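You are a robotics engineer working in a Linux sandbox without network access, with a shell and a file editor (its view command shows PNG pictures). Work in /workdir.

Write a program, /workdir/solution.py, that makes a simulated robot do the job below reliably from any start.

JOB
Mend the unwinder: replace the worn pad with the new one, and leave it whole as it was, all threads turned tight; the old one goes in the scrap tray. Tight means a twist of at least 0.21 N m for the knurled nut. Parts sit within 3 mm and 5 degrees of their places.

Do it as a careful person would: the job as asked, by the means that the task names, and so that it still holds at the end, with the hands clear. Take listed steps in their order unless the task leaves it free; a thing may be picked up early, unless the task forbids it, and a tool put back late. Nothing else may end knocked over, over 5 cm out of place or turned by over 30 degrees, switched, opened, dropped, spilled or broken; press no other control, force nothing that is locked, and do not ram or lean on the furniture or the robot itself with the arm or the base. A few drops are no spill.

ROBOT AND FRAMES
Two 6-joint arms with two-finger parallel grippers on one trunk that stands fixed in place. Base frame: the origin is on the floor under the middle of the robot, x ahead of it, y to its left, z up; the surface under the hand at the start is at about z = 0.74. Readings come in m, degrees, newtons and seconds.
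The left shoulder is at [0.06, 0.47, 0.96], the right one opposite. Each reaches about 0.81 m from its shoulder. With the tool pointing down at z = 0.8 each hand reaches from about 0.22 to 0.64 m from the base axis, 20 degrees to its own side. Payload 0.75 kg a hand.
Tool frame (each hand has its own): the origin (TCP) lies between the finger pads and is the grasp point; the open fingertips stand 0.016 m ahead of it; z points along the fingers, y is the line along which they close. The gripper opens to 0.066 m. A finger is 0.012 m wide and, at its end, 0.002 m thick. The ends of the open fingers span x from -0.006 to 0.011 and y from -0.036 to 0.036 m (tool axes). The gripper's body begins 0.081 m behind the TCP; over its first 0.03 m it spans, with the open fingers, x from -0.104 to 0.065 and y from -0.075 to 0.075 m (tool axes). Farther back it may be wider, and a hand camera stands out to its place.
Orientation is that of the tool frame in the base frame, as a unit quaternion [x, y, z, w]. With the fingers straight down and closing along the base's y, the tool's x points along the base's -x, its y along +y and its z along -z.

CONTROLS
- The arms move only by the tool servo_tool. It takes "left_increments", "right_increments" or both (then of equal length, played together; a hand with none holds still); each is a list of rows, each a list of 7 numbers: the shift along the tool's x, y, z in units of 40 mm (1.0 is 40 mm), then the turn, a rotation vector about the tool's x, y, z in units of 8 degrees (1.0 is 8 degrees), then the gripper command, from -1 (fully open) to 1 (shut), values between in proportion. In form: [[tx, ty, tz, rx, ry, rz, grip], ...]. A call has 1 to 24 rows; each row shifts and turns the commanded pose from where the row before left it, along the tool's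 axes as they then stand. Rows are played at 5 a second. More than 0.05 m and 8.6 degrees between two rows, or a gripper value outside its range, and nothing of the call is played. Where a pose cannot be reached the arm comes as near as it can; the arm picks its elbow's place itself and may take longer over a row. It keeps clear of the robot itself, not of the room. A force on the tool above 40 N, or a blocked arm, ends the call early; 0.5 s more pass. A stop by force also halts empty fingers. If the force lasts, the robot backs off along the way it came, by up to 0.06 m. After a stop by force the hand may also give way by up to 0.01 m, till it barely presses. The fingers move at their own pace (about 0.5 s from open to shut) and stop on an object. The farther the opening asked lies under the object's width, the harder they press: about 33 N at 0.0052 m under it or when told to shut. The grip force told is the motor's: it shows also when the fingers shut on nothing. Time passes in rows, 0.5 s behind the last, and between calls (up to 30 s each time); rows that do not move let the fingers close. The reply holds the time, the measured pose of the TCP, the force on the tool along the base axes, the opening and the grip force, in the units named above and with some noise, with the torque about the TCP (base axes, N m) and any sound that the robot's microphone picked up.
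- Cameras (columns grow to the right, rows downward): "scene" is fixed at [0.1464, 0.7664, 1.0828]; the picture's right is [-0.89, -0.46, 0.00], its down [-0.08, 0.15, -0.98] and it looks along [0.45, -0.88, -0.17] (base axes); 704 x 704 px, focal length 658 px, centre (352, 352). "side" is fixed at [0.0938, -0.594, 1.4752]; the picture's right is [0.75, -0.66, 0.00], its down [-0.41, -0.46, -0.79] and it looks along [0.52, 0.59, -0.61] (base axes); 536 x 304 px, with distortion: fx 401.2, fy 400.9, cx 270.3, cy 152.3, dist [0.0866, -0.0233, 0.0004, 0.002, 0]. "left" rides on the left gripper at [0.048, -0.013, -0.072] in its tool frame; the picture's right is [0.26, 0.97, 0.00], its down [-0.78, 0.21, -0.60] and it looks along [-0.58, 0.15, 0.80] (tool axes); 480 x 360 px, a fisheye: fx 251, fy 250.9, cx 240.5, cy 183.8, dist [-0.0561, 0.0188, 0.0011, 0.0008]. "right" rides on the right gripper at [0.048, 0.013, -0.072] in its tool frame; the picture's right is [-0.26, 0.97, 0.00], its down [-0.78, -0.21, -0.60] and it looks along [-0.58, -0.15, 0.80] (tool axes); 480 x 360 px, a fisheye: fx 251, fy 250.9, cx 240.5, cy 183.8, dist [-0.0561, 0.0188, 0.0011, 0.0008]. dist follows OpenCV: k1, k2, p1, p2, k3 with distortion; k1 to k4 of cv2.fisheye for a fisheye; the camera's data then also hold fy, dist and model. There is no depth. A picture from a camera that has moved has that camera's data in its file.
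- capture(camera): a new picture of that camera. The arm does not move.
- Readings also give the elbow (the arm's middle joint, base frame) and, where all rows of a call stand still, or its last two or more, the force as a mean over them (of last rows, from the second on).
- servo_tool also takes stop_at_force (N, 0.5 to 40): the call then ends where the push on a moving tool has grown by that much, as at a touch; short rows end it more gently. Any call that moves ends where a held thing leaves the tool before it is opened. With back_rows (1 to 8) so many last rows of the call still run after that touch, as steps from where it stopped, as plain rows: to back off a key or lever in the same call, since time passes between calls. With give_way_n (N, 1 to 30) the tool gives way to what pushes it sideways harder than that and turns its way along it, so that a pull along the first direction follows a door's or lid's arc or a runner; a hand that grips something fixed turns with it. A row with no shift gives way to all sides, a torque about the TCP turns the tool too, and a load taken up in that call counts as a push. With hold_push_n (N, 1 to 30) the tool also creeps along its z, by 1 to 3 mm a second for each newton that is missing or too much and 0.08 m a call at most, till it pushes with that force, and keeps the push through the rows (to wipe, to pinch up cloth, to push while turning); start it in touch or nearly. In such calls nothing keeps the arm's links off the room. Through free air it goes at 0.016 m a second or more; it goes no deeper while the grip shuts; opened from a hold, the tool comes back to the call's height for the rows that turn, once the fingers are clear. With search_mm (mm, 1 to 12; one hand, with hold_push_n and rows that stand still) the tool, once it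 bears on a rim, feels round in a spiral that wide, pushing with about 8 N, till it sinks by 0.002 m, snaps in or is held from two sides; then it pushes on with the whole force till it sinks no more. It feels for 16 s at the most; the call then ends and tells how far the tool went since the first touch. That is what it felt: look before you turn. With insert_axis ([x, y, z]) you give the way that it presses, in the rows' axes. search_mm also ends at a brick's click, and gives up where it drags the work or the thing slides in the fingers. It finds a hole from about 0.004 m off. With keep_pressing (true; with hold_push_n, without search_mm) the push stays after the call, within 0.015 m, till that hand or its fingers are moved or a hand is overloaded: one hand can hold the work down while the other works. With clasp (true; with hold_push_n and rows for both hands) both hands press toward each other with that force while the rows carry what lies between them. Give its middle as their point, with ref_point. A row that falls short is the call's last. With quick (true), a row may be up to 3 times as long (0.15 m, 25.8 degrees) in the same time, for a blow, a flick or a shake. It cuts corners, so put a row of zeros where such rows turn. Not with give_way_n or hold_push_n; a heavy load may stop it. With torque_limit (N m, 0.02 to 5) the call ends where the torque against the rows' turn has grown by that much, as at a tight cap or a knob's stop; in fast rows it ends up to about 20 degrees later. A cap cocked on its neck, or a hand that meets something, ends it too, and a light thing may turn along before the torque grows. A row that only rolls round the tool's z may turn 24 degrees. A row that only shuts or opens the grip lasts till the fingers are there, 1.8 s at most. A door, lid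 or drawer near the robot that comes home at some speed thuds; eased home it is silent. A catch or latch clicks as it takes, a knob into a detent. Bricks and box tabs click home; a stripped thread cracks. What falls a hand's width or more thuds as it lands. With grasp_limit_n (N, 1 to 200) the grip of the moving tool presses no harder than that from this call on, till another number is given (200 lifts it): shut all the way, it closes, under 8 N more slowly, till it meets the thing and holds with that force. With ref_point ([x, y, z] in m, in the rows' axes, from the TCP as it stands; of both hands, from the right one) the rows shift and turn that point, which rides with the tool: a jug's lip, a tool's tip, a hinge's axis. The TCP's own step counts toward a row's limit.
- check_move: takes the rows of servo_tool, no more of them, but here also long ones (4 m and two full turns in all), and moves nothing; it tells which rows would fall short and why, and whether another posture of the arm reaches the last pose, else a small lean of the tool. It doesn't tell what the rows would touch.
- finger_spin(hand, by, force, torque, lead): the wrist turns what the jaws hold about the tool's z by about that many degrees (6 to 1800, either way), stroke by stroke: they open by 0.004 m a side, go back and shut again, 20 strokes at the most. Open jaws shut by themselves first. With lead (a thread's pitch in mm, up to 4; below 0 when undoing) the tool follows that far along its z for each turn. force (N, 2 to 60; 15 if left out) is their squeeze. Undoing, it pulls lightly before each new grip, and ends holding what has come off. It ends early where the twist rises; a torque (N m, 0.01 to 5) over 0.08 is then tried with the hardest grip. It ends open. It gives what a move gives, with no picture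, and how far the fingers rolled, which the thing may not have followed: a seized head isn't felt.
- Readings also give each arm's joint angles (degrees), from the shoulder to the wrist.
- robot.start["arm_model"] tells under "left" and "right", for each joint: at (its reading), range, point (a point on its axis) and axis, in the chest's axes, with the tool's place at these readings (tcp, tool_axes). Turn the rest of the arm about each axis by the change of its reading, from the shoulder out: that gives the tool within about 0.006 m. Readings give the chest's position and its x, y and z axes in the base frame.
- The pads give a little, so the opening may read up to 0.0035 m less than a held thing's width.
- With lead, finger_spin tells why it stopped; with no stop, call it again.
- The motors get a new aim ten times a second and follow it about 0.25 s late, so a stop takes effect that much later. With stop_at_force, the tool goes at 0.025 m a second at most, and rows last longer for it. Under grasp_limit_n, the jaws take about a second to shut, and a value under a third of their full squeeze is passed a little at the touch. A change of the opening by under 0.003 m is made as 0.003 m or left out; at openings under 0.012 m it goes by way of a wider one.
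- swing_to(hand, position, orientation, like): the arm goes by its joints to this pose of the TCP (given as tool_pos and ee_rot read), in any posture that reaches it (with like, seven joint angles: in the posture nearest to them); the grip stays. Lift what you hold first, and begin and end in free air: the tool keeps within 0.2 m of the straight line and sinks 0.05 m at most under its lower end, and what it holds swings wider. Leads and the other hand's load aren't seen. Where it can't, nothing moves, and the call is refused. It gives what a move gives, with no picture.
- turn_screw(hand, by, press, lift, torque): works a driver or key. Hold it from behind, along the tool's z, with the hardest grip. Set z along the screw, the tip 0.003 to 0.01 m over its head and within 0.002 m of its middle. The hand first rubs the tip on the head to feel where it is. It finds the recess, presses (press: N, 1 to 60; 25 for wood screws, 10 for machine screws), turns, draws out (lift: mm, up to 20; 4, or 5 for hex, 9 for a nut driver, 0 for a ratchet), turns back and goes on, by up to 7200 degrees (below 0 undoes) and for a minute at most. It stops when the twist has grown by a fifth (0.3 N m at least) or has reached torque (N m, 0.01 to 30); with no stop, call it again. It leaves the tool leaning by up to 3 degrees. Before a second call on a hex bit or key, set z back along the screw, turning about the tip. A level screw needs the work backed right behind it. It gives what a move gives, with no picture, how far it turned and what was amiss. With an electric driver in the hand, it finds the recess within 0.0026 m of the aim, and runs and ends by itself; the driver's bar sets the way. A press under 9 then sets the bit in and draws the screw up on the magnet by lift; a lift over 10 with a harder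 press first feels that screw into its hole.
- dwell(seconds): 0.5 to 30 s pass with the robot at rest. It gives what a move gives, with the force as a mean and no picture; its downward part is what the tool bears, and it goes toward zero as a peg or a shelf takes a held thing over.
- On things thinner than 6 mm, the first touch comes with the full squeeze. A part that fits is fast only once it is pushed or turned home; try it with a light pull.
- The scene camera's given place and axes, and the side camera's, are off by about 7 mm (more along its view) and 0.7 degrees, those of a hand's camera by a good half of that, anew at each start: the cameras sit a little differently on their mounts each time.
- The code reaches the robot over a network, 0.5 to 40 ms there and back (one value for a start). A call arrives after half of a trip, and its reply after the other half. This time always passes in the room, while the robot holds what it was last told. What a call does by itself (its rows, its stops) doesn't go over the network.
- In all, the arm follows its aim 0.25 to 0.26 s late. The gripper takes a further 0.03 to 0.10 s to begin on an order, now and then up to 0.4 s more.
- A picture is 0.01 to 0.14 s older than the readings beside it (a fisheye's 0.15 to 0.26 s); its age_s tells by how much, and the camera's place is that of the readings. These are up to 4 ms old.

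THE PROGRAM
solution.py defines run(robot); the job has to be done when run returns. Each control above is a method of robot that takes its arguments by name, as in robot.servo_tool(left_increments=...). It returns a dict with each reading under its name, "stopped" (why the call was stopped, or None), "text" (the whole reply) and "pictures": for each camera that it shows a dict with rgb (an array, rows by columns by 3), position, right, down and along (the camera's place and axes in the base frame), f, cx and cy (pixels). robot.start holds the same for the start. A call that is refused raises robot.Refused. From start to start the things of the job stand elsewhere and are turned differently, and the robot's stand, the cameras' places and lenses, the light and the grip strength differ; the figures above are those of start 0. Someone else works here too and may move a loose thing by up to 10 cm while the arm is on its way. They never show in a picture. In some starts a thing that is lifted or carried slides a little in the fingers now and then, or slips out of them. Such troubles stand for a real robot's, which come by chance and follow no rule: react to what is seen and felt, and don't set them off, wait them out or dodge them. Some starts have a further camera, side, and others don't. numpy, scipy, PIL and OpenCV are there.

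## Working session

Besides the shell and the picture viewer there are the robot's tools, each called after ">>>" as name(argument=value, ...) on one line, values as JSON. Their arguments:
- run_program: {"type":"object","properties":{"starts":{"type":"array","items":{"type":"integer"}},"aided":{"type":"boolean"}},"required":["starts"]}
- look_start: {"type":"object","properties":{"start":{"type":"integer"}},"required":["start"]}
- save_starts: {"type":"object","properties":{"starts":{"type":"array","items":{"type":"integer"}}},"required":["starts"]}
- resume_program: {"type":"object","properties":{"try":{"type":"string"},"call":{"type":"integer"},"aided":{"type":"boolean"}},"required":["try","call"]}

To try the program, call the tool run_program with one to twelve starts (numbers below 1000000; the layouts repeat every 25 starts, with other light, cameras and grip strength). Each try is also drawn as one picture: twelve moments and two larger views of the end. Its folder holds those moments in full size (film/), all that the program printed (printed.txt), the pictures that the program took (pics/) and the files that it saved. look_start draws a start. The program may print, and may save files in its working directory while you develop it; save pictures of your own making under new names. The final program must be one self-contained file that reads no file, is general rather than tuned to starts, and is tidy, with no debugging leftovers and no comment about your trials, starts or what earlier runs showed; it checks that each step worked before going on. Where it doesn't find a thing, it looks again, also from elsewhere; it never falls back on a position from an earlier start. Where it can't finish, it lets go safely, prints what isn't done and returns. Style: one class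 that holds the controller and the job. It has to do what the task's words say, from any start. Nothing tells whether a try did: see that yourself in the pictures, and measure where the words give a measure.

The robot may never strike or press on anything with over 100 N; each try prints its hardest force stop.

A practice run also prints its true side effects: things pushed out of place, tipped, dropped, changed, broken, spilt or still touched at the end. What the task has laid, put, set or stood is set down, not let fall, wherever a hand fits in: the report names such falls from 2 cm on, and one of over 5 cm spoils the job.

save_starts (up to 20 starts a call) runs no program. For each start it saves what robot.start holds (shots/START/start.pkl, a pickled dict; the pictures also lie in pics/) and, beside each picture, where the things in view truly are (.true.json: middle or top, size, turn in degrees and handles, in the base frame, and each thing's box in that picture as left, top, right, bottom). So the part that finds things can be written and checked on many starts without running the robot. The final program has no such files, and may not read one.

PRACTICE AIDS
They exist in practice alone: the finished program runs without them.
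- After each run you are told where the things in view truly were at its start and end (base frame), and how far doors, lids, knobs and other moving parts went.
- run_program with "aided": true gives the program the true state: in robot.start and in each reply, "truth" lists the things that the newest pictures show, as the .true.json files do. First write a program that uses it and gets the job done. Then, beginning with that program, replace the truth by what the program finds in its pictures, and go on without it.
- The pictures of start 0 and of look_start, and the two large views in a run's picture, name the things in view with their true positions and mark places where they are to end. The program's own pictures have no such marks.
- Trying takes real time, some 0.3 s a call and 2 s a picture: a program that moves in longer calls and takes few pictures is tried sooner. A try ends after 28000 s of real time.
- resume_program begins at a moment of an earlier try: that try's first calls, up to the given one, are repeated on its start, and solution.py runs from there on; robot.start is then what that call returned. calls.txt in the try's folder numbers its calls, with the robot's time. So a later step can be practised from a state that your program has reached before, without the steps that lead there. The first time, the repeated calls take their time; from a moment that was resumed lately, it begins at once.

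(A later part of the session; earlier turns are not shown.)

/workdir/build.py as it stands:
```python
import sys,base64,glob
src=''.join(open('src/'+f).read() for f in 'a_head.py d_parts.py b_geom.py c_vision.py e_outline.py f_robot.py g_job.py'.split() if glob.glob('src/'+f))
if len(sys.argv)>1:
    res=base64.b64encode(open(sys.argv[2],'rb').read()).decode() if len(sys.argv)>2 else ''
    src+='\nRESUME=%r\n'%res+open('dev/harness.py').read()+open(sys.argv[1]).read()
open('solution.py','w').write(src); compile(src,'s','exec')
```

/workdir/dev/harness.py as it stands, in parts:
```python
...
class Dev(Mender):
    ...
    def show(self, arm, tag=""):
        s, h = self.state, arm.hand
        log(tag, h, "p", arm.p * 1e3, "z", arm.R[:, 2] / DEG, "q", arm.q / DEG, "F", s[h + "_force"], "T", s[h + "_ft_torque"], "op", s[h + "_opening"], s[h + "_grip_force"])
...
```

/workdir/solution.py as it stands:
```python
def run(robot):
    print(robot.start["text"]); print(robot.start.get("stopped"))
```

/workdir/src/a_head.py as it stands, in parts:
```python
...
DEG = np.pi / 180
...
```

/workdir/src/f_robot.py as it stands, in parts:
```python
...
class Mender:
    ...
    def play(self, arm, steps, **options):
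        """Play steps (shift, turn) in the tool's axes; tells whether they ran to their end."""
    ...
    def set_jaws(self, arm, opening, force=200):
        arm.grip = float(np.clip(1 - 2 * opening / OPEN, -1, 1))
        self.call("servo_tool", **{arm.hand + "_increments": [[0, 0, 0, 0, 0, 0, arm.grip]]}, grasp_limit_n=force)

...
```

```bash
cd /workdir; cat src/e_outline.py; cat tmp/L.sh; ls runs/015_start8 | head -100; wc -l runs/015_start8/log.txt
```

```text
def box_strokes(xs, ys, height, inside, eye, screens=()):
    """The outline of a box that stands on the bench."""
    corners = np.array([(xs[0], ys[0], 0), (xs[1], ys[0], 0), (xs[1], ys[1], 0), (xs[0], ys[1], 0)])
    strokes = []
    for start, end in zip(corners, np.roll(corners, -1, 0)):
        points = np.linspace(start, end, int(apart(start, end) / 0.004))[1:-1]
        outward = unit(np.cross(end - start, UP))
        points[:, 2] = 0 if (eye - start) @ outward > 0 else height
        strokes.append(stroke(points, outward, inside, ~hidden(points, eye, screens)))
    return strokes


def cylinders(name, foot=0.0):
    return [(0, 0, radius + 0.002, foot + low, foot + high) for radius, low, high in PARTS[name].body]


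def part_strokes(name, eye, foot=0.0, screens=()):
    """The rim of a part against what lies behind it, and the rim of its hole."""
    part = PARTS[name]
    radius, low, high = part.body[0]
    points, outward = circle(radius, foot + high, 72)
    if name != "nut":
        points[((eye - points) * outward).sum(1) > 0, 2] = foot + low
    hole, away = circle(part.hole, foot + part.body[-1][2], 24)
    return [stroke(points, outward, None if part.colour == "grey" else part.colour,
                   ~hidden(points, eye, cylinders(name, foot)[1:] + list(screens))),
            stroke(hole, away, None, ~hidden(hole, eye, screens))]


def part_outline(name, spindle=0.0):
    """The outline of a part, with so much of the spindle standing over its foot."""
    screens = [(0, 0, 0.0055, 0, spindle)] if spindle else []
    return lambda eye: part_strokes(name, eye, 0.0, screens)


def unwinder_outline(stack, untouched=False):
    """The outline of the unwinder with these parts on its spindle; while untouched, also that of nut and cheek."""
    spindle = (0, 0, 0.0055, 0.032, SPINDLE_TOP)
    screens = [(0, 0, 0.021, BASE_Z + 0.001, 0.032), spindle]
    screens += [(x, y, ROLLER_RADIUS + 0.001, BASE_Z + 0.001, ROLLER_TOP - 0.004) for x, y in ROLLERS]
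    screens += [c for name in stack for c in cylinders(name, PARTS[name].seat)]

    def outline(eye):
        strokes = box_strokes(BASE_X, (-BASE_Y, BASE_Y), BASE_Z, "teal", eye, screens)
        label = np.linspace((LABEL_X[0], LABEL_Y, BASE_Z), (LABEL_X[1], LABEL_Y, BASE_Z), 16)[1:-1]
        strokes.append(stroke(label, np.array([0, -1, 0]), "teal", ~hidden(label, eye, screens)))
        for centre in ROLLERS:
            points, outward = circle(ROLLER_RADIUS, ROLLER_TOP, 16, centre)
            far = ((eye - points) * outward).sum(1) < 0
            strokes.append(stroke(points, outward, "grey", far & ~hidden(points, eye, screens)))
        if untouched:
            strokes += part_strokes("nut", eye, PARTS["nut"].seat, [spindle])[:1]
            strokes += part_strokes("cheek", eye, PARTS["cheek"].seat, cylinders("nut", PARTS["nut"].seat))[:1]
        return strokes
    return outline


def tray_outline(eye):
    return box_strokes((-TRAY_HALF, TRAY_HALF), (-TRAY_HALF, TRAY_HALF), TRAY_TOP, "red", eye)


def looks_like(view, name, p, R):
    """Whether the face of a part at this pose has the right material."""
    part = PARTS[name]
    radius, _, top = part.body[0]
    pixels = project(view, p + np.vstack([circle(share * radius, top, 36)[0] for share in (0.7, 0.85)]) @ R.T)
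    pixels = pixels[sample(view.blind, pixels, 1.0) < 0.5]
    if len(pixels) < 10:
        return False
    light = sample(view.light, pixels)
    grain = np.median(abs(np.diff(light))) / light.mean()
    surface = {"new pad": grain > 0.04, "reel": grain < 0.04, "nut": np.median(light) > 0.35,
               "worn pad": np.median(light) < 0.7}
    return sample(colour(view, part.colour), pixels).mean() > 0.4 and surface.get(name, True)


def fit_part(view, name, p, R, rise=0.001, turn=0.5 * DEG, spindle=0.0):
    """The fitted pose of a part that is expected near this one, or None."""
    fit = fit_outline(view, part_outline(name, spindle), p, R, [0.004, 0.004, rise], turn, (6, 4, 3, 2, 2))
    least = 0.68 if PARTS[name].colour in ("grey", "brass") else 0.58
    return fit if fit.count >= 28 and fit.share > least and looks_like(view, name, fit.p, fit.R) else None


def spot_part(view, name, near, span, **options):
    """Search for an upright part at the height of `near`, by the ring that its rim makes from above."""
    radius, _, top = PARTS[name].body[0]
    pitch = 0.0012
    grid, pixels, seen = from_above(view, near, span + radius, near[2] + top, pitch)
    down, across = np.gradient(cv2.GaussianBlur(sample(view.image, pixels), (0, 0), 0.8), axis=(0, 1))
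    field = seen * ((across + 1j * down) ** 2).sum(2) / ((across ** 2 + down ** 2).sum(2) + 0.025 ** 2)
    steps = pitch * np.arange(-int(radius / pitch) - 3, int(radius / pitch) + 4)
    offsets = steps + 1j * steps[:, None]
    ring = np.exp(-0.5 * ((abs(offsets) - radius) / pitch) ** 2 - 2j * np.angle(offsets))
    score = fftconvolve(field, ring / abs(ring).sum(), "same").real
    fits = (fit_part(view, name, grid[index] - top * UP, np.eye(3), **options) for index in peaks(score, 0.15, 6))
    return next((fit for fit in fits if fit), None)


def spot_tray(view, near, span):
    """Search for the red tray; gives its fitted pose, or None."""
    pitch = 0.003
    grid, pixels, seen = from_above(view, near, span + TRAY_HALF, BENCH + TRAY_TOP / 2, pitch)
    red, steps = seen * sample(colour(view, "red"), pixels), pitch * np.arange(-35, 36)
    best = (0.3, None, None)
    for yaw in np.arange(0, 90, 5) * DEG:
        offsets = (steps + 1j * steps[:, None]) * np.exp(-1j * yaw)
        out = np.maximum(abs(offsets.real), abs(offsets.imag)) - TRAY_HALF
        inside, around = out < 0, (out > 0.003) & (out < 0.02)
        score = fftconvolve(red, inside / inside.sum() - around / around.sum(), "same")
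        if score.max() > best[0]:
            best = (score.max(), grid.reshape(-1, 3)[score.argmax()] - TRAY_TOP / 2 * UP, rot(yaw * UP))
    fit = best[1] is not None and fit_outline(view, tray_outline, *best[1:], 0.006, 3 * DEG, (14, 9, 6, 4, 3))
    return fit if fit and fit.count >= 40 and fit.share > 0.5 else None


def spot_unwinder(view):
    """Search a whole picture for the assembled unwinder; gives its score, place and axes."""
    cheek, nut = PARTS["cheek"], PARTS["nut"]
    stack = [c for name in ("plate", "reel", "cheek", "nut") for c in cylinders(name, PARTS[name].seat)]
    deck = np.array([(x, y, BASE_Z) for x in np.linspace(-0.052, 0.117, 14) for y in np.linspace(-0.028, 0.042, 5)])
    around = np.array([(x, y, 0.004) for x in np.linspace(-0.078, 0.143, 12) for y in (-0.068, 0.068)]
                      + [(x, y, 0.004) for x in (-0.078, 0.143) for y in np.linspace(-0.05, 0.05, 5)])
    best = (0.0, None, None)
    for blob in blobs(colour(view, "blue") > 0.5, 60):
        rim = at_height(view, cv2.convexHull(blob.astype(np.int32))[:, 0], BENCH + cheek.seat + 0.003)
        across = rim[:, :2] @ unit(np.cross(UP, rim.mean(0) - view.p))[:2]
        if not 0.06 < np.ptp(across) < 0.11:
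            continue
        middle = (blob.min(0) + blob.max(0)) / 2
        p = at_height(view, middle, BENCH + cheek.seat + 0.003) * [1, 1, 0] + BENCH * UP
        if not (0.15 < p[0] < 0.85 and abs(p[1]) < 0.75):
            continue
        near_nut = circle(0.009, nut.seat + 0.013, 16)[0]
        brass = sample(colour(view, "brass"), project(view, p + near_nut)).mean()
        for yaw in np.arange(0, 360, 4) * DEG:
            R = rot(yaw * UP)
            shows = ~hidden(deck, (view.p - p) @ R, stack)
            teal = colour(view, "teal")
            score = (sample(teal, project(view, p + deck[shows] @ R.T)).mean()
                     - sample(teal, project(view, p + around @ R.T)).mean()) * (0.5 + 0.5 * min(1.0, 2 * brass))
            if score > best[0]:
                best = (score, p, R)
    return best
#!/bin/bash
# usage: L.sh run from to
awk -v a=$2 -v b=$3 '$1>=a && $1<=b' runs/$1/log.txt | grep -v truth | sed 's/ dq .* F \[/ F [/; s/np.float64//g; s/  */ /g' | grep -v "share 0.[0-2]" | cut -c1-${W:-150}
calls.txt
cp1014.pkl
cp1031.pkl
cp1039.pkl
cp1047.pkl
cp1055.pkl
cp1063.pkl
cp1071.pkl
cp1079.pkl
cp1087.pkl
cp646.pkl
cp683.pkl
cp713.pkl
cp744.pkl
cp778.pkl
cp815.pkl
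film
film.png
log.txt
pics
printed.txt
solution.py
v1014_0.jpg
v1018_0.jpg
v1036_0.jpg
v1044_0.jpg
v1052_0.jpg
v1060_0.jpg
v1068_0.jpg
v1076_0.jpg
v1084_0.jpg
v604_0.jpg
v607_0.jpg
v621_0.jpg
v633_0.jpg
v646_0.jpg
v651_0.jpg
v661_0.jpg
v683_0.jpg
v688_0.jpg
v699_0.jpg
v713_0.jpg
v718_0.jpg
v729_0.jpg
v744_0.jpg
v749_0.jpg
v761_0.jpg
v778_0.jpg
v783_0.jpg
v800_0.jpg
v815_0.jpg
v820_0.jpg
v831_0.jpg
v841_0.jpg
v864_0.jpg
v876_0.jpg
v881_0.jpg
v884_0.jpg
v899_0.jpg
v911_0.jpg
v921_0.jpg
v936_0.jpg
v946_0.jpg
v962_0.jpg
v974_0.jpg
v979_0.jpg
v982_0.jpg
v999_0.jpg
views.pkl
688 runs/015_start8/log.txt
```

```bash
cd /workdir; grep -E ">>|<<|LOST|CHECK" runs/015_start8/log.txt | cut -c1-150
```

```text
599 >> move nut left g t=751
599 >> pick_up left nut t=751
599 >> plan_grasp left nut [299.5  69.  740. ] t=751
599 << plan_grasp (np.float64(-1.0322124952165315), 0.20943951023931956)
607 >> close_on left nut [300.08  70.22 740.05] -1.0322124952165315 0.20943951023931956 t=761
616 << close_on True
617 << pick_up None
617 >> slip_on left t=773
619 >> check_load left t=777
621 << check_load True
621 >> find_entry left [488.45 105.57 864.58]  t=778
630 << find_entry False
631 >> check_load left t=788
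633 << check_load True
633 >> find_entry left [488.47 105.53 864.55]  t=789
637 << find_entry True
644 >> is_seated nut t=799
644 >> height_on_spindle nut 0.09250000000000003 t=799
646 << height_on_spindle 0.09300775391589411
646 << is_seated True
646 << slip_on True
646 << move None
646 CHECKPOINT move ('nut',)
646 >> move nut left g t=800
646 >> pull_off nut t=800
651 >> close_on left nut [485.96 107.97 831.75] -0.704496790597898 0.20943951023931956 t=805
656 << close_on True
657 << pull_off None
657 >> slip_on left t=811
659 >> check_load left t=814
661 << check_load True
661 >> find_entry left [487.38 106.57 861.9 ]  t=815
674 << find_entry True
681 >> is_seated nut t=835
681 >> height_on_spindle nut 0.09250000000000003 t=835
683 << height_on_spindle 0.09274735291371095
683 << is_seated True
683 << slip_on True
683 << move None
683 CHECKPOINT move ('nut',)
683 >> move nut left g t=836
683 >> pull_off nut t=836
688 >> close_on left nut [485.39 108.06 831.87] -0.7043279089639751 0.20943951023931956 t=840
694 << close_on True
695 << pull_off None
695 >> slip_on left t=848
697 >> check_load left t=850
699 << check_load True
699 >> find_entry left [486.12 107.24 862.58]  t=851
704 << find_entry True
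711 >> is_seated nut t=864
711 >> height_on_spindle nut 0.09250000000000003 t=864
713 << height_on_spindle 0.09368980517186731
713 << is_seated True
713 << slip_on True
713 << move None
713 CHECKPOINT move ('nut',)
713 >> move nut left g t=865
713 >> pull_off nut t=865
718 >> close_on left nut [485.78 108.08 831.83] -0.7048730647190017 0.20943951023931956 t=869
724 << close_on True
725 << pull_off None
725 >> slip_on left t=877
727 >> check_load left t=880
729 << check_load True
729 >> find_entry left [486.84 107.09 862.8 ]  t=881
735 << find_entry True
742 >> is_seated nut t=894
742 >> height_on_spindle nut 0.09250000000000003 t=894
744 << height_on_spindle 0.09337598030329841
744 << is_seated True
744 << slip_on True
744 << move None
744 CHECKPOINT move ('nut',)
744 >> move nut left g t=895
744 >> pull_off nut t=895
749 >> close_on left nut [485.78 108.12 831.77] -0.7043870402163654 0.20943951023931956 t=899
756 << close_on True
757 << pull_off None
757 >> slip_on left t=908
759 >> check_load left t=911
761 << check_load True
761 >> find_entry left [487.4  106.64 863.3 ]  t=912
770 << find_entry True
776 >> is_seated nut t=927
776 >> height_on_spindle nut 0.09250000000000003 t=927
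778 << height_on_spindle 0.09299699907537629
778 << is_seated True
778 << slip_on True
778 << move None
778 CHECKPOINT move ('nut',)
778 >> move nut left g t=928
778 >> pull_off nut t=928
783 >> close_on left nut [485.81 108.28 831.85] -0.7043255856194235 0.20943951023931956 t=932
794 << close_on True
795 << pull_off None
795 >> slip_on left t=945
798 >> check_load left t=948
800 << check_load True
800 >> find_entry left [488.19 105.92 863.08]  t=949
806 << find_entry True
813 >> is_seated nut t=962
813 >> height_on_spindle nut 0.09250000000000003 t=962
815 << height_on_spindle 0.09299892834580814
815 << is_seated True
815 << slip_on True
815 << move None
815 CHECKPOINT move ('nut',)
815 >> move nut left g t=963
815 >> pull_off nut t=963
820 >> close_on left nut [485.9  107.94 831.58] -0.7040789634816998 0.20943951023931956 t=967
826 << close_on True
827 << pull_off None
827 >> slip_on left t=975
829 >> check_load left t=977
831 << check_load True
831 >> find_entry left [488.2  105.74 861.7 ]  t=978
838 << find_entry False
839 >> check_load left t=986
841 << check_load True
841 >> find_entry left [488.52 105.45 861.34]  t=987
852 << find_entry True
861 >> park left t=1007
861 >> free_spot left nut False t=1007
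861 << free_spot [360. 150. 740.]
862 >> check_load left t=1009
864 << check_load True
864 >> set_down left [362.04 147.64 757.81]  t=1010
874 << set_down True
876 << park True
876 << slip_on False
876 >> pick_up left nut t=1023
876 >> plan_grasp left nut [362.72 147.34 740.24] t=1023
876 << plan_grasp (np.float64(-0.8171017490155467), 0.20943951023931956)
884 >> close_on left nut [362.56 147.24 740.28] -0.8171017490155467 0.20943951023931956 t=1032
893 << close_on True
894 << pick_up None
894 >> slip_on left t=1045
897 >> check_load left t=1050
899 << check_load True
899 >> find_entry left [488.57 105.58 864.32]  t=1051
907 << find_entry False
909 >> check_load left t=1060
911 << check_load True
911 >> find_entry left [488.33 105.67 864.65]  t=1061
918 << find_entry False
919 >> check_load left t=1069
921 << check_load True
921 >> find_entry left [489.77 105.68 864.82]  t=1070
933 << find_entry False
934 >> check_load left t=1082
936 << check_load True
936 >> find_entry left [489.08 106.97 864.67]  t=1083
943 << find_entry False
944 >> check_load left t=1091
946 << check_load True
946 >> find_entry left [487.48 106.98 864.66]  t=1092
950 << find_entry True
959 >> park left t=1104
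959 >> free_spot left nut False t=1104
959 << free_spot [360. 150. 740.]
960 >> check_load left t=1107
962 << check_load True
962 >> set_down left [362.75 146.77 760.2 ]  t=1108
972 << set_down True
974 << park True
974 << slip_on False
974 >> pick_up left nut t=1120
974 >> plan_grasp left nut [363.39 145.65 740.3 ] t=1120
974 << plan_grasp (np.float64(-0.8185966251403907), 0.20943951023931956)
982 >> close_on left nut [363.42 145.78 740.24] -0.8185966251403907 0.20943951023931956 t=1129
993 << close_on True
994 << pick_up None
994 >> slip_on left t=1143
997 >> check_load left t=1147
999 << check_load True
999 >> find_entry left [488.13 105.91 862.82]  t=1148
1004 << find_entry True
1012 >> is_seated nut t=1162
1012 >> height_on_spindle nut 0.09250000000000003 t=1162
1014 << height_on_spindle 0.09319836444549023
1014 << is_seated True
1014 << slip_on True
1014 << move None
1014 CHECKPOINT move ('nut',)
1014 >> grip_nut 0.0925 2.6179938779914944  t=1163
1016 >> height_on_spindle nut 0.0925 t=1166
1018 << height_on_spindle None
1029 << grip_nut 0.0925
1031 CHECKPOINT stroke
1032 >> grip_nut 0.0915 2.6179938779914944  t=1184
1034 >> height_on_spindle nut 0.0915 t=1188
1036 << height_on_spindle 0.0920267198858371
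1037 << grip_nut 0.0920267198858371
1039 CHECKPOINT stroke
1040 >> grip_nut 0.0910267198858371 2.6179938779914944  t=1196
1042 >> height_on_spindle nut 0.0910267198858371 t=1200
1044 << height_on_spindle 0.0909841644314191
1045 << grip_nut 0.0909841644314191
1047 CHECKPOINT stroke
1048 >> grip_nut 0.0899841644314191 2.6179938779914944  t=1208
1050 >> height_on_spindle nut 0.0899841644314191 t=1213
1052 << height_on_spindle 0.08964848998472397
1053 << grip_nut 0.08964848998472397
1055 CHECKPOINT stroke
1056 >> grip_nut 0.08864848998472397 2.6179938779914944  t=1220
1058 >> height_on_spindle nut 0.08864848998472397 t=1225
1060 << height_on_spindle 0.08901870002012957
1061 << grip_nut 0.08901870002012957
1063 CHECKPOINT stroke
1064 >> grip_nut 0.08801870002012957 2.6179938779914944  t=1233
1066 >> height_on_spindle nut 0.08801870002012957 t=1237
1068 << height_on_spindle 0.0878073598298984
1069 << grip_nut 0.0878073598298984
1071 CHECKPOINT stroke
1072 >> grip_nut 0.0868073598298984 2.6179938779914944  t=1245
1074 >> height_on_spindle nut 0.0868073598298984 t=1249
1076 << height_on_spindle 0.08690515594780779
1077 << grip_nut 0.08690515594780779
1079 CHECKPOINT stroke
1080 >> grip_nut 0.08590515594780779 2.6179938779914944  t=1258
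1082 >> height_on_spindle nut 0.08590515594780779 t=1262
1084 << height_on_spindle 0.08623112779234465
1085 << grip_nut 0.08623112779234465
1087 CHECKPOINT stroke
```

```bash
cd /workdir; W=230 tmp/L.sh 015_start8 1014 1090 | grep -v glide; cat runs/015_start8/printed.txt | tail; tail -12 runs/015_start8/calls.txt
```

```text
1014 fit v1014_0.jpg fit_part n 92 share 0.96 p [484.62 108.64 834.52] moved [-1.28 0.7 2.94] [-1.06 -1.06 0. ]
1014 << height_on_spindle 0.09319836444549023
1014 << is_seated True
1014 << slip_on True
1014 << move None
1014 CHECKPOINT move ('nut',)
1014 >> grip_nut 0.0925 2.6179938779914944 t=1163
1015 jaws left p [487.73 106.12 888.4 ] z [ 9.33 -7.5 -56.03] q [41.93 38.07 66.99 -3. 62.8 -2.2 ] F [-0.8, 1.2, -5.8] T [-0.15, -0.16, -0.01] op 0.0444 0.1
1016 >> height_on_spindle nut 0.0925 t=1166
1018 fit v1018_0.jpg fit_part n 96 share 1.00 p [486.4 105.84 837.46] moved [ 0.5 -2.1 5.87] [0.58 0.74 0. ]
1018 << height_on_spindle None
1028 settle True calls 10 err [ 0.05 -0.31 -1.06] [-0.33 -0.09 0.3 ]
1029 jaws left p [485.61 108.09 848.45] z [ 0.13 -0.46 -57.29] q [ 41.7 49.1 53.48 -2.28 76.81 147.88] F [10.0, -9.2, 2.5] T [0.15, 0.25, -0.08] op 0.0281 31.6
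1029 << grip_nut 0.0925
1030 press p [485.63 108.11 848.45] moved [ 0.02 0.02 -0. ] lag [0.02 0.02 2. ] F [-3.3, 2.4, 8.8]
1030 pressed left p [485.63 108.11 848.45] z [ 0.21 -0.42 -57.29] q [ 41.73 49.07 53.54 -2.37 76.75 147.85] F [-3.3, 2.4, 8.8] T [-0.27, 0.08, 0.03] op 0.0281 31.8
1031 turned True left p [485.04 107.84 847.25] z [ -0.01 -0.37 -57.29] q [ 41.76 49.27 53.39 -2.32 76.9 -151.31] F [-1.9, 2.6, 4.1] T [-0.02, 0.02, 0.04] op 0.0281 32.0
1031 CHECKPOINT stroke
1032 >> grip_nut 0.0915 2.6179938779914944 t=1184
1033 jaws left p [485.81 108.54 847.4 ] z [ 0.21 -0.11 -57.3 ] q [ 41.77 49.3 53.3 -2.67 76.96 -151.75] F [5.4, -3.8, -1.1] T [-0.1, -0.05, 0.03] op 0.044 0.1
1034 >> height_on_spindle nut 0.0915 t=1188
1036 fit v1036_0.jpg fit_part n 88 share 0.92 p [486.13 106.59 832.94] moved [ 0.23 -1.35 2.35] [ 1.92 1.2 -0. ]
1036 << height_on_spindle 0.0920267198858371
1036 settle True calls 0 err [ 0.06 -0.53 -1.06] [-0.29 -0.07 -0.78]
1037 jaws left p [485.59 108.38 848.14] z [ -0. -0.24 -57.3 ] q [ 41.71 49.3 53.16 -2.37 77.18 147.3 ] F [6.0, -5.1, 0.5] T [0.27, 0.05, -0.01] op 0.0285 12.4
1037 << grip_nut 0.0920267198858371
1038 press p [485.87 108.42 847.91] moved [ 0.27 0.04 -0.23] lag [0.27 0.04 1.77] F [7.0, -7.0, 9.1]
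1038 pressed left p [485.87 108.42 847.91] z [ 0.15 -0.36 -57.29] q [ 41.69 49.18 53.45 -2.38 76.82 147.3 ] F [7.0, -7.0, 9.1] T [0.06, 0.32, 0.03] op 0.0285 12.4
1039 turned True left p [485.02 107.86 846.52] z [ 0.06 -0.32 -57.29] q [ 41.79 49.29 53.5 -2.41 76.75 -152.41] F [-8.3, 7.2, 1.0] T [-0.09, -0.16, 0.0] op 0.0285 12.9
1039 CHECKPOINT stroke
1040 >> grip_nut 0.0910267198858371 2.6179938779914944 t=1196
1041 jaws left p [485.09 108.47 845.21] z [ 0.14 -0.21 -57.3 ] q [ 41.78 49.28 53.77 -2.54 76.5 -152.5 ] F [12.1, -11.4, -1.3] T [0.09, 0.22, 0.04] op 0.0437 0.0
1042 >> height_on_spindle nut 0.0910267198858371 t=1200
1044 fit v1044_0.jpg fit_part n 94 share 0.98 p [486.28 106.31 832.37] moved [ 0.39 -1.63 2.26] [1.75 0.74 0. ]
1044 << height_on_spindle 0.0909841644314191
1044 settle True calls 0 err [ 0.12 -0.09 -0.56] [-0.15 -0.18 -0.37]
1045 jaws left p [485.44 108.17 847.72] z [ 0.14 -0.41 -57.29] q [ 41.72 49.13 53.57 -2.33 76.73 147.49] F [-5.3, 3.3, 0.0] T [-0.13, -0.24, -0.01] op 0.0285 12.3
1045 << grip_nut 0.0909841644314191
1046 press p [485.67 108.16 847.51] moved [ 0.23 -0.01 -0.2 ] lag [ 0.23 -0.01 1.8 ] F [8.2, -6.7, 9.8]
1046 pressed left p [485.67 108.16 847.51] z [ 0.25 -0.49 -57.29] q [ 41.71 49.06 53.74 -2.34 76.49 147.49] F [8.2, -6.7, 9.8] T [0.11, 0.31, 0.03] op 0.0285 13.0
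1047 turned True left p [485.64 107.87 846.35] z [ 0.41 -0.54 -57.29] q [ 41.76 49.04 54.01 -2.46 76.08 -151.93] F [0.0, -1.3, 3.0] T [-0.04, 0.17, -0.01] op 0.0285 11.8
1047 CHECKPOINT stroke
1048 >> grip_nut 0.0899841644314191 2.6179938779914944 t=1208
1049 jaws left p [484.52 108.9 846.9 ] z [ 0. -0.24 -57.3 ] q [ 41.75 49.07 53.84 -2.43 76.73 -152.1 ] F [-5.1, 5.0, -2.8] T [-0.11, -0.2, -0.01] op 0.0437 0.1
1050 >> height_on_spindle nut 0.0899841644314191 t=1213
1052 fit v1052_0.jpg fit_part n 93 share 0.97 p [486.32 106.28 831.17] moved [ 0.42 -1.67 2.1 ] [1.37 1.03 0. ]
1052 << height_on_spindle 0.08964848998472397
1052 settle True calls 0 err [-0.63 0.28 0.19] [-0.21 -0.15 -0.62]
1053 jaws left p [485.29 108.6 847.33] z [ 0.11 -0.32 -57.29] q [ 41.71 49.11 53.68 -2.38 76.71 147.59] F [-11.1, 9.0, -1.7] T [-0.14, -0.26, 0.0] op 0.0285 12.6
1053 << grip_nut 0.08964848998472397
1054 press p [485.7 108.6 847.14] moved [ 0.41 0. -0.19] lag [0.41 0. 1.81] F [6.0, -6.4, 10.3]
1054 pressed left p [485.7 108.6 847.14] z [ 0.27 -0.44 -57.29] q [ 41.69 49.03 53.89 -2.4 76.39 147.58] F [6.0, -6.4, 10.3] T [0.09, 0.26, 0.01] op 0.0285 12.6
1055 turned True left p [485.05 107.87 846.12] z [ 0.32 -0.42 -57.29] q [ 41.82 49.07 54. -2.5 76.21 -151.79] F [2.4, -3.5, 5.0] T [0.01, 0.23, 0.01] op 0.0285 12.2
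1055 CHECKPOINT stroke
1056 >> grip_nut 0.08864848998472397 2.6179938779914944 t=1220
1057 jaws left p [486.07 108.12 845.6 ] z [ 0.53 -0.52 -57.29] q [ 41.75 49.06 54.12 -2.57 75.87 -152.34] F [11.6, -10.4, 0.3] T [0.1, 0.21, 0.06] op 0.0437 0.1
1058 >> height_on_spindle nut 0.08864848998472397 t=1225
1060 fit v1060_0.jpg fit_part n 65 share 0.90 p [486. 106.49 830.02] moved [ 0.11 -1.46 2.29] [1.35 0.91 0. ]
1060 << height_on_spindle 0.08901870002012957
1060 settle True calls 0 err [-0.63 0.24 -0.5 ] [-0.27 -0.3 -0.62]
1061 jaws left p [485.23 108.87 845.63] z [ 0.22 -0.4 -57.29] q [ 41.7 49.04 54.16 -2.39 76.17 147.5 ] F [-0.3, -0.7, -0.3] T [-0.02, -0.31, -0.03] op 0.0289 12.8
1061 << grip_nut 0.08901870002012957
1062 press p [485.21 108.89 845.65] moved [-0.02 0.01 0.03] lag [-0.02 0.01 2.03] F [1.0, -0.3, 1.8]
1062 pressed left p [485.21 108.89 845.65] z [ 0.22 -0.41 -57.29] q [ 41.7 49.02 54.18 -2.39 76.16 147.5 ] F [1.0, -0.3, 1.8] T [0.12, 0.15, 0.02] op 0.0289 12.8
1063 turned True left p [484.85 108.07 844.66] z [ 0.2 -0.52 -57.29] q [ 41.76 49.11 54.2 -2.33 75.99 -151.99] F [-4.1, 1.8, 1.3] T [-0.27, -0.05, 0.02] op 0.0285 15.7
1063 CHECKPOINT stroke
1064 >> grip_nut 0.08801870002012957 2.6179938779914944 t=1233
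1065 jaws left p [484.99 108.39 844.64] z [ 0.26 -0.37 -57.29] q [ 41.78 49.13 54.17 -2.49 76.05 -152.34] F [3.4, -3.7, -1.0] T [0.02, 0.1, 0.03] op 0.0444 0.0
1066 >> height_on_spindle nut 0.08801870002012957 t=1237
1068 fit v1068_0.jpg fit_part n 73 share 0.97 p [486.14 106.59 828.79] moved [ 0.24 -1.35 1.69] [1.79 1.15 0. ]
1068 << height_on_spindle 0.0878073598298984
1068 settle True calls 0 err [-0.54 0.19 0.14] [-0.33 -0.2 -0.46]
1069 jaws left p [485.26 109.21 845.04] z [ 0.12 -0.32 -57.29] q [ 41.67 49.14 54.07 -2.39 76.29 147.48] F [8.1, -6.9, -0.1] T [0.03, 0.18, 0.03] op 0.0289 12.4
1069 << grip_nut 0.0878073598298984
1070 press p [485.44 109.16 844.94] moved [ 0.19 -0.05 -0.1 ] lag [ 0.19 -0.05 1.9 ] F [-2.0, 2.7, 6.9]
1070 pressed left p [485.44 109.16 844.94] z [ 0.21 -0.39 -57.29] q [ 41.66 49.08 54.2 -2.39 76.09 147.53] F [-2.0, 2.7, 6.9] T [-0.18, 0.0, -0.04] op 0.0289 12.4
1071 turned True left p [484.24 107.9 844.15] z [ 0.19 -0.41 -57.29] q [ 41.84 49.12 54.29 -2.41 75.97 -151.78] F [-2.0, 1.6, 1.6] T [-0.25, -0.08, -0.01] op 0.0289 12.8
1071 CHECKPOINT stroke
1072 >> grip_nut 0.0868073598298984 2.6179938779914944 t=1245
1073 jaws left p [485. 108.95 844.28] z [ 0.27 -0.27 -57.29] q [ 41.77 49.12 54.27 -2.59 76.02 -152.23] F [-1.5, 1.0, -3.0] T [-0.15, -0.09, 0.04] op 0.0437 0.1
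1074 >> height_on_spindle nut 0.0868073598298984 t=1249
1076 fit v1076_0.jpg fit_part n 72 share 0.90 p [486.23 106.14 828.55] moved [ 0.34 -1.81 2.66] [ 1.74 0.13 -0. ]
1076 << height_on_spindle 0.08690515594780779
1076 settle True calls 0 err [-0.33 0.47 1.01] [-0.28 -0.21 -0.23]
1077 jaws left p [485.09 108.91 845.22] z [ 0.09 -0.36 -57.29] q [ 41.69 49.14 54.04 -2.33 76.31 147.71] F [-1.0, 1.0, 0.4] T [-0.09, 0.14, -0.01] op 0.0289 16.0
1077 << grip_nut 0.08690515594780779
1078 press p [485.36 109. 845.13] moved [ 0.27 0.09 -0.09] lag [0.27 0.09 1.91] F [3.3, -2.3, 6.8]
1078 pressed left p [485.36 109. 845.13] z [ 0.28 -0.58 -57.29] q [ 41.65 48.93 54.47 -2.29 75.81 147.69] F [3.3, -2.3, 6.8] T [0.02, 0.15, -0.01] op 0.0285 15.5
1079 turned True left p [484.15 107.88 843.77] z [ 0.11 -0.54 -57.29] q [ 41.8 49.11 54.38 -2.26 75.86 -151.82] F [-6.0, 4.9, -0.3] T [-0.21, -0.09, 0.01] op 0.0285 15.6
1079 CHECKPOINT stroke
1080 >> grip_nut 0.08590515594780779 2.6179938779914944 t=1258
1081 jaws left p [484.33 108.18 843.74] z [ 0.2 -0.41 -57.29] q [ 41.82 49.11 54.39 -2.43 75.88 -152.11] F [3.0, -3.3, -2.5] T [-0.09, 0.01, 0.01] op 0.0437 0.0
1082 >> height_on_spindle nut 0.08590515594780779 t=1262
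1084 fit v1084_0.jpg fit_part n 69 share 0.96 p [486.01 106.79 826.84] moved [ 0.11 -1.15 1.85] [2.25 1.04 0. ]
1084 << height_on_spindle 0.08623112779234465
1084 settle True calls 0 err [ 0.87 -0.13 0.23] [-0.71 -0.53 -0.17]
1085 jaws left p [485.11 109.29 842.33] z [ 0.25 -0.46 -57.29] q [ 41.67 49.1 54.69 -2.36 75.52 147.76] F [-3.7, 2.0, -0.3] T [-0.27, -0.12, 0.0] op 0.0289 13.1
1085 << grip_nut 0.08623112779234465
1086 press p [485.34 109.3 842.24] moved [ 0.23 0.01 -0.09] lag [0.23 0.01 1.91] F [5.7, -3.8, 4.1]
1086 pressed left p [485.34 109.3 842.24] z [ 0.28 -0.56 -57.29] q [ 41.63 49.07 54.77 -2.31 75.39 147.74] F [5.7, -3.8, 4.1] T [0.21, 0.21, 0.0] op 0.0289 12.8
1087 servo_tool {'torque_limit': 0.15} stopped stopped in row 4 (left hand): the torque grew by the amount asked; the commanded pose is now the measured one | clock: 1267.2 / left joints allow a turn about the tool's z of: [260.0,
1087 turned False left p [487.07 109.55 841.73] z [ 0.62 -0.68 -57.29] q [41.53 49.1 54.8 -2.41 75.01 91.01] F [0.3, 0.0, -0.4] T [-0.11, -0.11, -0.16] op 0.0289 12.9
1087 CHECKPOINT stroke
1076 1250.3 s capture
1077 1251.9 s servo_tool
1078 1252.8 s servo_tool
1079 1256.6 s servo_tool
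1080 1257.5 s servo_tool
1081 1258.5 s servo_tool
1082 1262.1 s servo_tool
1083 1263.1 s dwell
1084 1263.2 s capture
1085 1264.8 s servo_tool
1086 1265.7 s servo_tool
1087 1267.2 s servo_tool
```

```bash
cd /workdir; W=170 tmp/L.sh 015_start8 826 962 | grep -v glide
```

```text
826 jaws left p [487.09 106.93 851.17] z [ 9.48 -7.84 -55.96] q [41.85 40.15 70.71 -2.8 56.63 -2.22] F [-0.5, 0.8, 0.1] T [-0.16, -0.14, -0.05] op 0.0281 31.5
826 << close_on True
827 << pull_off None
827 >> slip_on left t=975
829 settle True calls 1 err [-0.41 0.74 0.4 ] [ 0.07 -0.11 0.12]
829 >> check_load left t=977
831 fit v831_0.jpg fit_part n 57 share 0.84 p [484.74 109.56 854.37] moved [-0.78 0.86 1.89] [-1.08 -1.1 -0. ]
831 << check_load True
831 >> find_entry left [488.2 105.74 861.7 ] t=978
833 settle True calls 2 err [-0.19 -0.43 0.42] [ 0.02 0.19 -0.3 ]
834 press p [489.49 104.27 864.83] moved [ 1.48 -1.03 -0.29] lag [ 1.88 -1.38 2.72] F [0.9, -1.6, 3.0]
835 press p [488.94 105.03 862.9 ] moved [-0.55 0.76 -1.93] lag [ 1.74 -0.97 3.79] F [-8.4, 7.7, 2.3]
836 press p [489.14 104.8 862.8 ] moved [ 0.2 -0.23 -0.1 ] lag [ 2.36 -1.56 6.7 ] F [2.3, -2.8, 6.8]
837 press p [489.27 104.89 862.82] moved [0.13 0.09 0.02] lag [ 2.92 -1.84 9.71] F [-5.2, 5.3, 8.7]
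838 << find_entry False
839 settle True calls 1 err [-0.33 0.32 -0.85] [ 0.06 -0.18 0.3 ]
839 >> check_load left t=986
841 fit v841_0.jpg fit_part n 62 share 0.91 p [485.18 108.45 851.59] moved [-0.43 0.18 0.36] [-0.35 0.38 -0. ]
841 << check_load True
841 >> find_entry left [488.52 105.45 861.34] t=987
849 settle True calls 8 err [-0.35 -0.04 -0.67] [-0.18 0.43 0.12]
850 press p [486.6 106.2 862.08] moved [-1.56 0.79 -1.6 ] lag [-1.16 0.44 1.42] F [-6.2, 5.1, -0.4]
851 press p [486.94 106.15 859.07] moved [ 0.34 -0.05 -3.01] lag [-0.4 0.03 1.42] F [-10.9, 9.6, -0.3]
852 press p [487.18 106.81 857.57] moved [ 0.24 0.66 -1.5 ] lag [0.27 0.33 2.94] F [1.6, -2.0, 3.2]
852 << find_entry True
853 press p [487. 106.59 853.3 ] moved [-0.18 -0.22 -4.26] lag [-0.63 0.24 0.98] F [12.8, -11.1, -2.9]
854 press p [487.15 106.44 851.1 ] moved [ 0.15 -0.16 -2.2 ] lag [-0.93 0.53 4.02] F [-3.4, 3.9, 5.8]
855 press p [487.36 106.32 850.91] moved [ 0.21 -0.12 -0.19] lag [-1.16 0.87 9.07] F [-7.1, 6.1, 12.7]
856 feel False to [488.52 105.45 841.84] short [-1.37 0.98 9.17]
857 press p [487.26 106.42 851.02] moved [ 0.11 -0.02 0.01] lag [-0.57 0.48 4.59] F [-6.0, 6.1, 6.7]
858 press p [487.37 106.34 850.91] moved [ 0.11 -0.08 -0.11] lag [-1.15 0.89 9.07] F [-11.5, 9.1, 11.9]
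858 feel True to [488.52 105.45 841.84] short [-1.15 0.89 9.07]
859 press p [487.36 106.41 851. ] moved [-0.01 0.07 0.09] lag [-0.58 0.51 4.62] F [-8.2, 6.0, 10.6]
860 press p [487.36 106.32 850.91] moved [-0.01 -0.09 -0.09] lag [-1.16 0.87 9.07] F [-11.7, 10.7, 12.4]
860 feel True to [488.52 105.45 841.84] short [-1.16 0.87 9.07]
861 >> park left t=1007
861 >> free_spot left nut False t=1007
861 << free_spot [360. 150. 740.]
862 >> check_load left t=1009
864 fit v864_0.jpg fit_part n 55 share 0.81 p [362.35 149.26 872.69] moved [ 0.47 -0.51 -0.57] [-0.31 -0.58 0. ]
864 << check_load True
864 >> set_down left [362.04 147.64 757.81] t=1010
866 settle True calls 1 err [ 0.58 -1.24 0.18] [-0.19 -0.12 -0.19]
867 press p [363.28 145.95 770.87] moved [ 0.66 -0.45 -3.12] lag [ 0.75 -0.63 0.9 ] F [-4.1, 5.0, 2.8]
868 press p [364.23 146.07 766.94] moved [ 0.95 0.11 -3.93] lag [ 1.78 -0.69 1. ] F [-1.3, 1.1, 2.8]
869 press p [362.8 146.95 762.68] moved [-1.43 0.88 -4.25] lag [0.43 0.02 0.77] F [0.0, -0.5, 3.0]
870 press p [363.04 146.89 759.36] moved [ 0.24 -0.05 -3.32] lag [ 0.76 -0.21 1.47] F [0.5, -0.1, 5.4]
871 press p [363.3 146.61 759.2 ] moved [ 0.26 -0.28 -0.16] lag [ 1.09 -0.67 5.34] F [-5.5, 5.8, 15.0]
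872 feel False to [362.04 147.64 745.81] short [ 1.61 -1.69 13.54]
873 jaws left p [363.56 146.04 759.34] z [ 7.74 -7.35 -56.29] q [ 48.58 32.73 106.22 -3.89 30.11 -0.95] F [0.6, -0.3, -3.5] T [-0.19, -0.09, 0.05] op 0.0562 0.1
874 << set_down True
876 fit v876_0.jpg fit_part n 92 share 0.96 p [362.72 147.34 740.24] moved [-0.18 0.44 0.24] [-0.22 -0.17 -0. ]
876 << park True
876 << slip_on False
876 >> pick_up left nut t=1023
876 >> plan_grasp left nut [362.72 147.34 740.24] t=1023
876 << plan_grasp ((-0.8171017490155467), 0.20943951023931956)
877 jaws left p [365.08 145.85 797.55] z [ 7.87 -7.4 -56.27] q [ 48.47 27.64 105.73 -3.78 35.6 -1.08] F [-0.6, 1.6, -4.9] T [-0.2, -0.09, 0.0] op 0.0562 0.1
881 fit v881_0.jpg fit_part n 96 share 1.00 p [362.7 146.44 739.97] moved [-0.52 -0.2 -0.03] [-0.06 -0.06 0. ]
884 fit v884_0.jpg fit_part n 93 share 0.97 p [362.56 147.24 740.28] moved [-0.64 0.29 0.28] [-0.26 -0.18 0. ]
884 >> close_on left nut [362.56 147.24 740.28] -0.8171017490155467 0.20943951023931956 t=1032
887 settle True calls 3 err [ 0.36 -0.65 0.71] [-0.03 0.09 -0.09]
888 press p [363.4 145.72 774.11] moved [-0.35 0.02 -4.4 ] lag [-0.26 -0.15 0.02] F [1.3, -1.2, 3.5]
889 press p [364.52 145.83 770.62] moved [ 1.12 0.11 -3.49] lag [ 0.95 -0.2 0.96] F [-0.8, 2.0, 2.7]
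890 press p [362.74 146.21 765.4 ] moved [-1.78 0.38 -5.22] lag [-0.74 0.02 0.17] F [2.9, -0.4, 3.0]
891 press p [362.42 147.54 760.04] moved [-0.31 1.32 -5.36] lag [-0.97 1.18 -0.76] F [-5.3, 4.8, 3.6]
891 feel True to [363.39 146.35 760.8 ] short [-0.97 1.18 -0.76]
892 settle True calls 1 err [ 0.33 -0.14 0.53] [-0.46 -0.2 -0.03]
893 jaws left p [363.94 146.22 760.35] z [ 8.42 -9.13 -55.93] q [ 48.17 32.02 107.75 -2.27 27.47 -2.67] F [2.4, -3.3, -0.6] T [0.14, 0.17, 0.06] op 0.0281 32.3
893 << close_on True
894 << pick_up None
894 >> slip_on left t=1045
897 settle True calls 2 err [-0.28 -0.54 0.49] [0.41 0.3 0.08]
897 >> check_load left t=1050
899 fit v899_0.jpg fit_part n 62 share 0.91 p [484.46 108.75 852.29] moved [-1.05 1.19 -0.21] [-0.9 -0.4 0. ]
899 << check_load True
899 >> find_entry left [488.57 105.58 864.32] t=1051
902 settle True calls 3 err [-0.05 -0.51 0.19] [-0.15 -0.01 0.11]
903 press p [488.79 105.31 866.57] moved [ 0.27 0.25 -0.94] lag [ 0.66 -0.08 2.08] F [-3.0, 2.4, 2.6]
904 press p [488.69 105.28 866.48] moved [-0.09 -0.04 -0.09] lag [ 0.97 -0.46 5. ] F [-9.0, 9.5, 3.3]
905 press p [489.03 104.6 866.39] moved [ 0.33 -0.68 -0.09] lag [ 1.71 -1.49 7.92] F [0.8, 0.1, 9.3]
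906 press p [489.08 104.65 866.41] moved [0.06 0.05 0.02] lag [ 2.2 -1.81 10.94] F [-5.9, 6.8, 9.2]
907 << find_entry False
909 settle True calls 2 err [ 0.15 -0.01 -0.62] [-0.03 -0.15 -0.39]
909 >> check_load left t=1060
911 fit v911_0.jpg fit_part n 65 share 0.94 p [486.43 107.7 851.1 ] moved [ 0.31 -0.24 -0.35] [-0.41 -0.2 -0. ]
911 << check_load True
911 >> find_entry left [488.33 105.67 864.65] t=1061
913 settle True calls 2 err [ 0.32 -0.22 1.15] [-0.35 -0.12 -0.35]
914 press p [489.41 104.95 866.49] moved [ 0.76 -0.49 -2.32] lag [ 1.15 -0.82 0.7 ] F [-5.7, 5.6, 3.5]
915 press p [489.25 105.09 866.39] moved [-0.15 0.14 -0.1 ] lag [ 1.39 -1.02 3.61] F [-1.9, 1.6, 3.1]
916 press p [489.25 105.11 866.39] moved [-0.01 0.02 -0. ] lag [ 1.79 -1.36 6.61] F [-6.1, 6.2, 5.9]
917 press p [489.35 105.15 866.39] moved [0.11 0.04 0.01] lag [ 2.32 -1.67 9.62] F [-4.4, 4.0, 8.5]
918 << find_entry False
919 settle True calls 1 err [-0.66 0.94 -2.01] [0.26 0.29 0.25]
919 >> check_load left t=1069
921 fit v921_0.jpg fit_part n 67 share 0.96 p [485.18 108.81 849.92] moved [ 0.06 -0.15 -0.18] [-0.4 0.29 0. ]
921 << check_load True
921 >> find_entry left [489.77 105.68 864.82] t=1070
928 settle True calls 7 err [ 0.3 -0.17 0.46] [-0.65 0.15 0.27]
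929 press p [490.23 105.44 867.57] moved [ 0.16 -0.07 -0.72] lag [ 0.55 -0.4 2.3 ] F [0.2, 0.1, 2.6]
930 press p [489.94 105.57 866.56] moved [-0.29 0.13 -1. ] lag [ 0.66 -0.61 4.31] F [-7.1, 7.8, 0.6]
931 press p [489.8 105.54 866.46] moved [-0.15 -0.03 -0.1 ] lag [ 0.92 -0.99 7.21] F [-4.2, 3.8, 6.2]
932 press p [490.05 105.62 866.49] moved [0.25 0.08 0.03] lag [ 1.6 -1.27 10.25] F [-4.4, 3.9, 10.5]
933 << find_entry False
934 settle True calls 1 err [-0.66 -0.17 -0.1 ] [ 0.28 -0.04 -0.15]
934 >> check_load left t=1082
936 fit v936_0.jpg fit_part n 63 share 0.90 p [485.39 108.01 852.13] moved [0.02 0.1 0.14] [ 0.03 -0.36 -0. ]
936 << check_load True
936 >> find_entry left [489.08 106.97 864.67] t=1083
938 settle True calls 2 err [ 0.48 0.23 -1. ] [-0.13 0.18 -0.17]
939 press p [489.55 107.19 866.56] moved [-0.01 -0.01 -0.12] lag [ 0.39 -0.35 2.9 ] F [-7.6, 6.9, 1.5]
940 press p [490.08 106.8 866.46] moved [ 0.53 -0.39 -0.1 ] lag [ 1.32 -1.08 5.81] F [-1.5, 1.6, 10.4]
941 press p [489.66 107. 866.56] moved [-0.42 0.2 0.1 ] lag [ 1.32 -1.24 8.91] F [1.5, -0.1, 7.6]
942 press p [490.07 107.02 866.43] moved [ 0.42 0.02 -0.13] lag [ 2.16 -1.59 11.79] F [0.9, -1.0, 15.6]
943 << find_entry False
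944 settle True calls 1 err [-0.65 0.51 -1.44] [0.01 0.15 0.07]
944 >> check_load left t=1091
946 fit v946_0.jpg fit_part n 64 share 0.91 p [485.18 108.35 850.65] moved [-0.01 -0.11 -0. ] [-0.27 0.01 0. ]
946 << check_load True
946 >> find_entry left [487.48 106.98 864.66] t=1092
947 settle True calls 1 err [-0.56 -0.28 0.69] [-0.2 0.61 0.21]
948 press p [486.74 106.9 865.69] moved [-0.18 0.2 -2.66] lag [ 0.21 -0.13 0.35] F [-9.4, 7.9, 0.3]
949 press p [486.62 106.03 863.53] moved [-0.12 -0.87 -2.16] lag [ 0.49 -1.35 1.2 ] F [-2.4, 1.3, 1.5]
950 press p [486.53 106.7 862.16] moved [-0.09 0.67 -1.37] lag [ 0.81 -1.03 2.84] F [-3.7, 4.1, 1.7]
950 << find_entry True
951 press p [487.04 106.25 856.39] moved [ 0.51 -0.45 -5.77] lag [ 0.19 -0.54 -0.1 ] F [11.8, -10.9, -2.3]
952 press p [487.11 106.4 854.83] moved [ 0.07 0.15 -1.56] lag [-0.05 -0.49 4.01] F [-1.8, 0.4, 7.6]
953 press p [487.31 106.32 854.62] moved [ 0.2 -0.08 -0.21] lag [-0.17 -0.66 9.46] F [-3.6, 2.9, 17.4]
954 feel False to [487.48 106.98 845.16] short [-0.56 -0.67 9.65]
955 press p [487.14 106.39 854.73] moved [ 0.22 0.07 -0.08] lag [-0.06 -0.26 4.74] F [-8.2, 6.4, 8.3]
956 press p [487.36 106.29 854.67] moved [ 0.23 -0.1 -0.06] lag [-0.11 -0.7 9.51] F [-9.1, 7.6, 14.0]
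956 feel True to [487.48 106.98 845.16] short [-0.11 -0.7 9.51]
957 press p [487.12 106.43 854.76] moved [-0.24 0.14 0.09] lag [-0.3 -0.21 4.84] F [-7.7, 7.2, 7.2]
958 press p [487.35 106.32 854.66] moved [ 0.23 -0.1 -0.09] lag [-0.13 -0.66 9.5 ] F [-8.0, 7.4, 15.0]
958 feel True to [487.48 106.98 845.16] short [-0.13 -0.66 9.5 ]
959 >> park left t=1104
959 >> free_spot left nut False t=1104
959 << free_spot [360. 150. 740.]
960 >> check_load left t=1107
962 fit v962_0.jpg fit_part n 62 share 0.89 p [360.54 148.93 872.21] moved [-0.42 0.2 0.28] [-1.21 -0.65 -0.01]
962 << check_load True
962 >> set_down left [362.75 146.77 760.2 ] t=1108
```

```bash
cd /workdir; cat > dev/e11.py <<'E'
def run(robot):
    m=Dev(robot); w=m.worker
    m.show(w,'start')
    m.set_jaws(w,0,200)
    for i in range(45):
        m.play(w,[np.r_[np.zeros(5),2*DEG],np.zeros(6),np.zeros(6),np.zeros(6)]); m.show(w,'step %d'%i)
E
python3 build.py dev/e11.py runs/015_start8/cp1087.pkl
```

```text
(no output)
```

>>> resume_program(try="015_start8", call=1087)

```text
start 8: the program ran to its end; ended at 1327 s after 46 calls; force stops 0; side effects: none; picture: runs/016_start8/film.png
truly, at the start (base frame, m): new pad middle [0.39, 0.127, 0.745], turned 53.0 degrees; reel plate middle [0.483, 0.104, 0.794], turned -82.0 degrees; bonding tape reel middle [0.483, 0.104, 0.797], turned -82.0 degrees; reel cheek middle [0.483, 0.104, 0.816], turned -82.0 degrees; knurled nut middle [0.483, 0.104, 0.832], turned -82.0 degrees; scrap tray top [0.551, -0.24, 0.743], turned -82.0 degrees; scrap tray middle [0.551, -0.24, 0.751], turned -82.0 degrees
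truly, at the end (base frame, m): reel plate middle [0.484, 0.103, 0.794], turned -85.0 degrees; bonding tape reel middle [0.484, 0.103, 0.797], turned -86.0 degrees; reel cheek middle [0.483, 0.104, 0.816], turned -87.0 degrees; knurled nut middle [0.591, 0.117, 0.747], turned 85.0 degrees; worn pad middle [0.291, 0.316, 0.745], turned -77.0 degrees; scrap tray top [0.551, -0.24, 0.743], turned -82.0 degrees; leaflet middle [0.714, 0.163, 0.873], turned -91.0 degrees; scrap tray middle [0.551, -0.24, 0.751], turned -82.0 degrees
```

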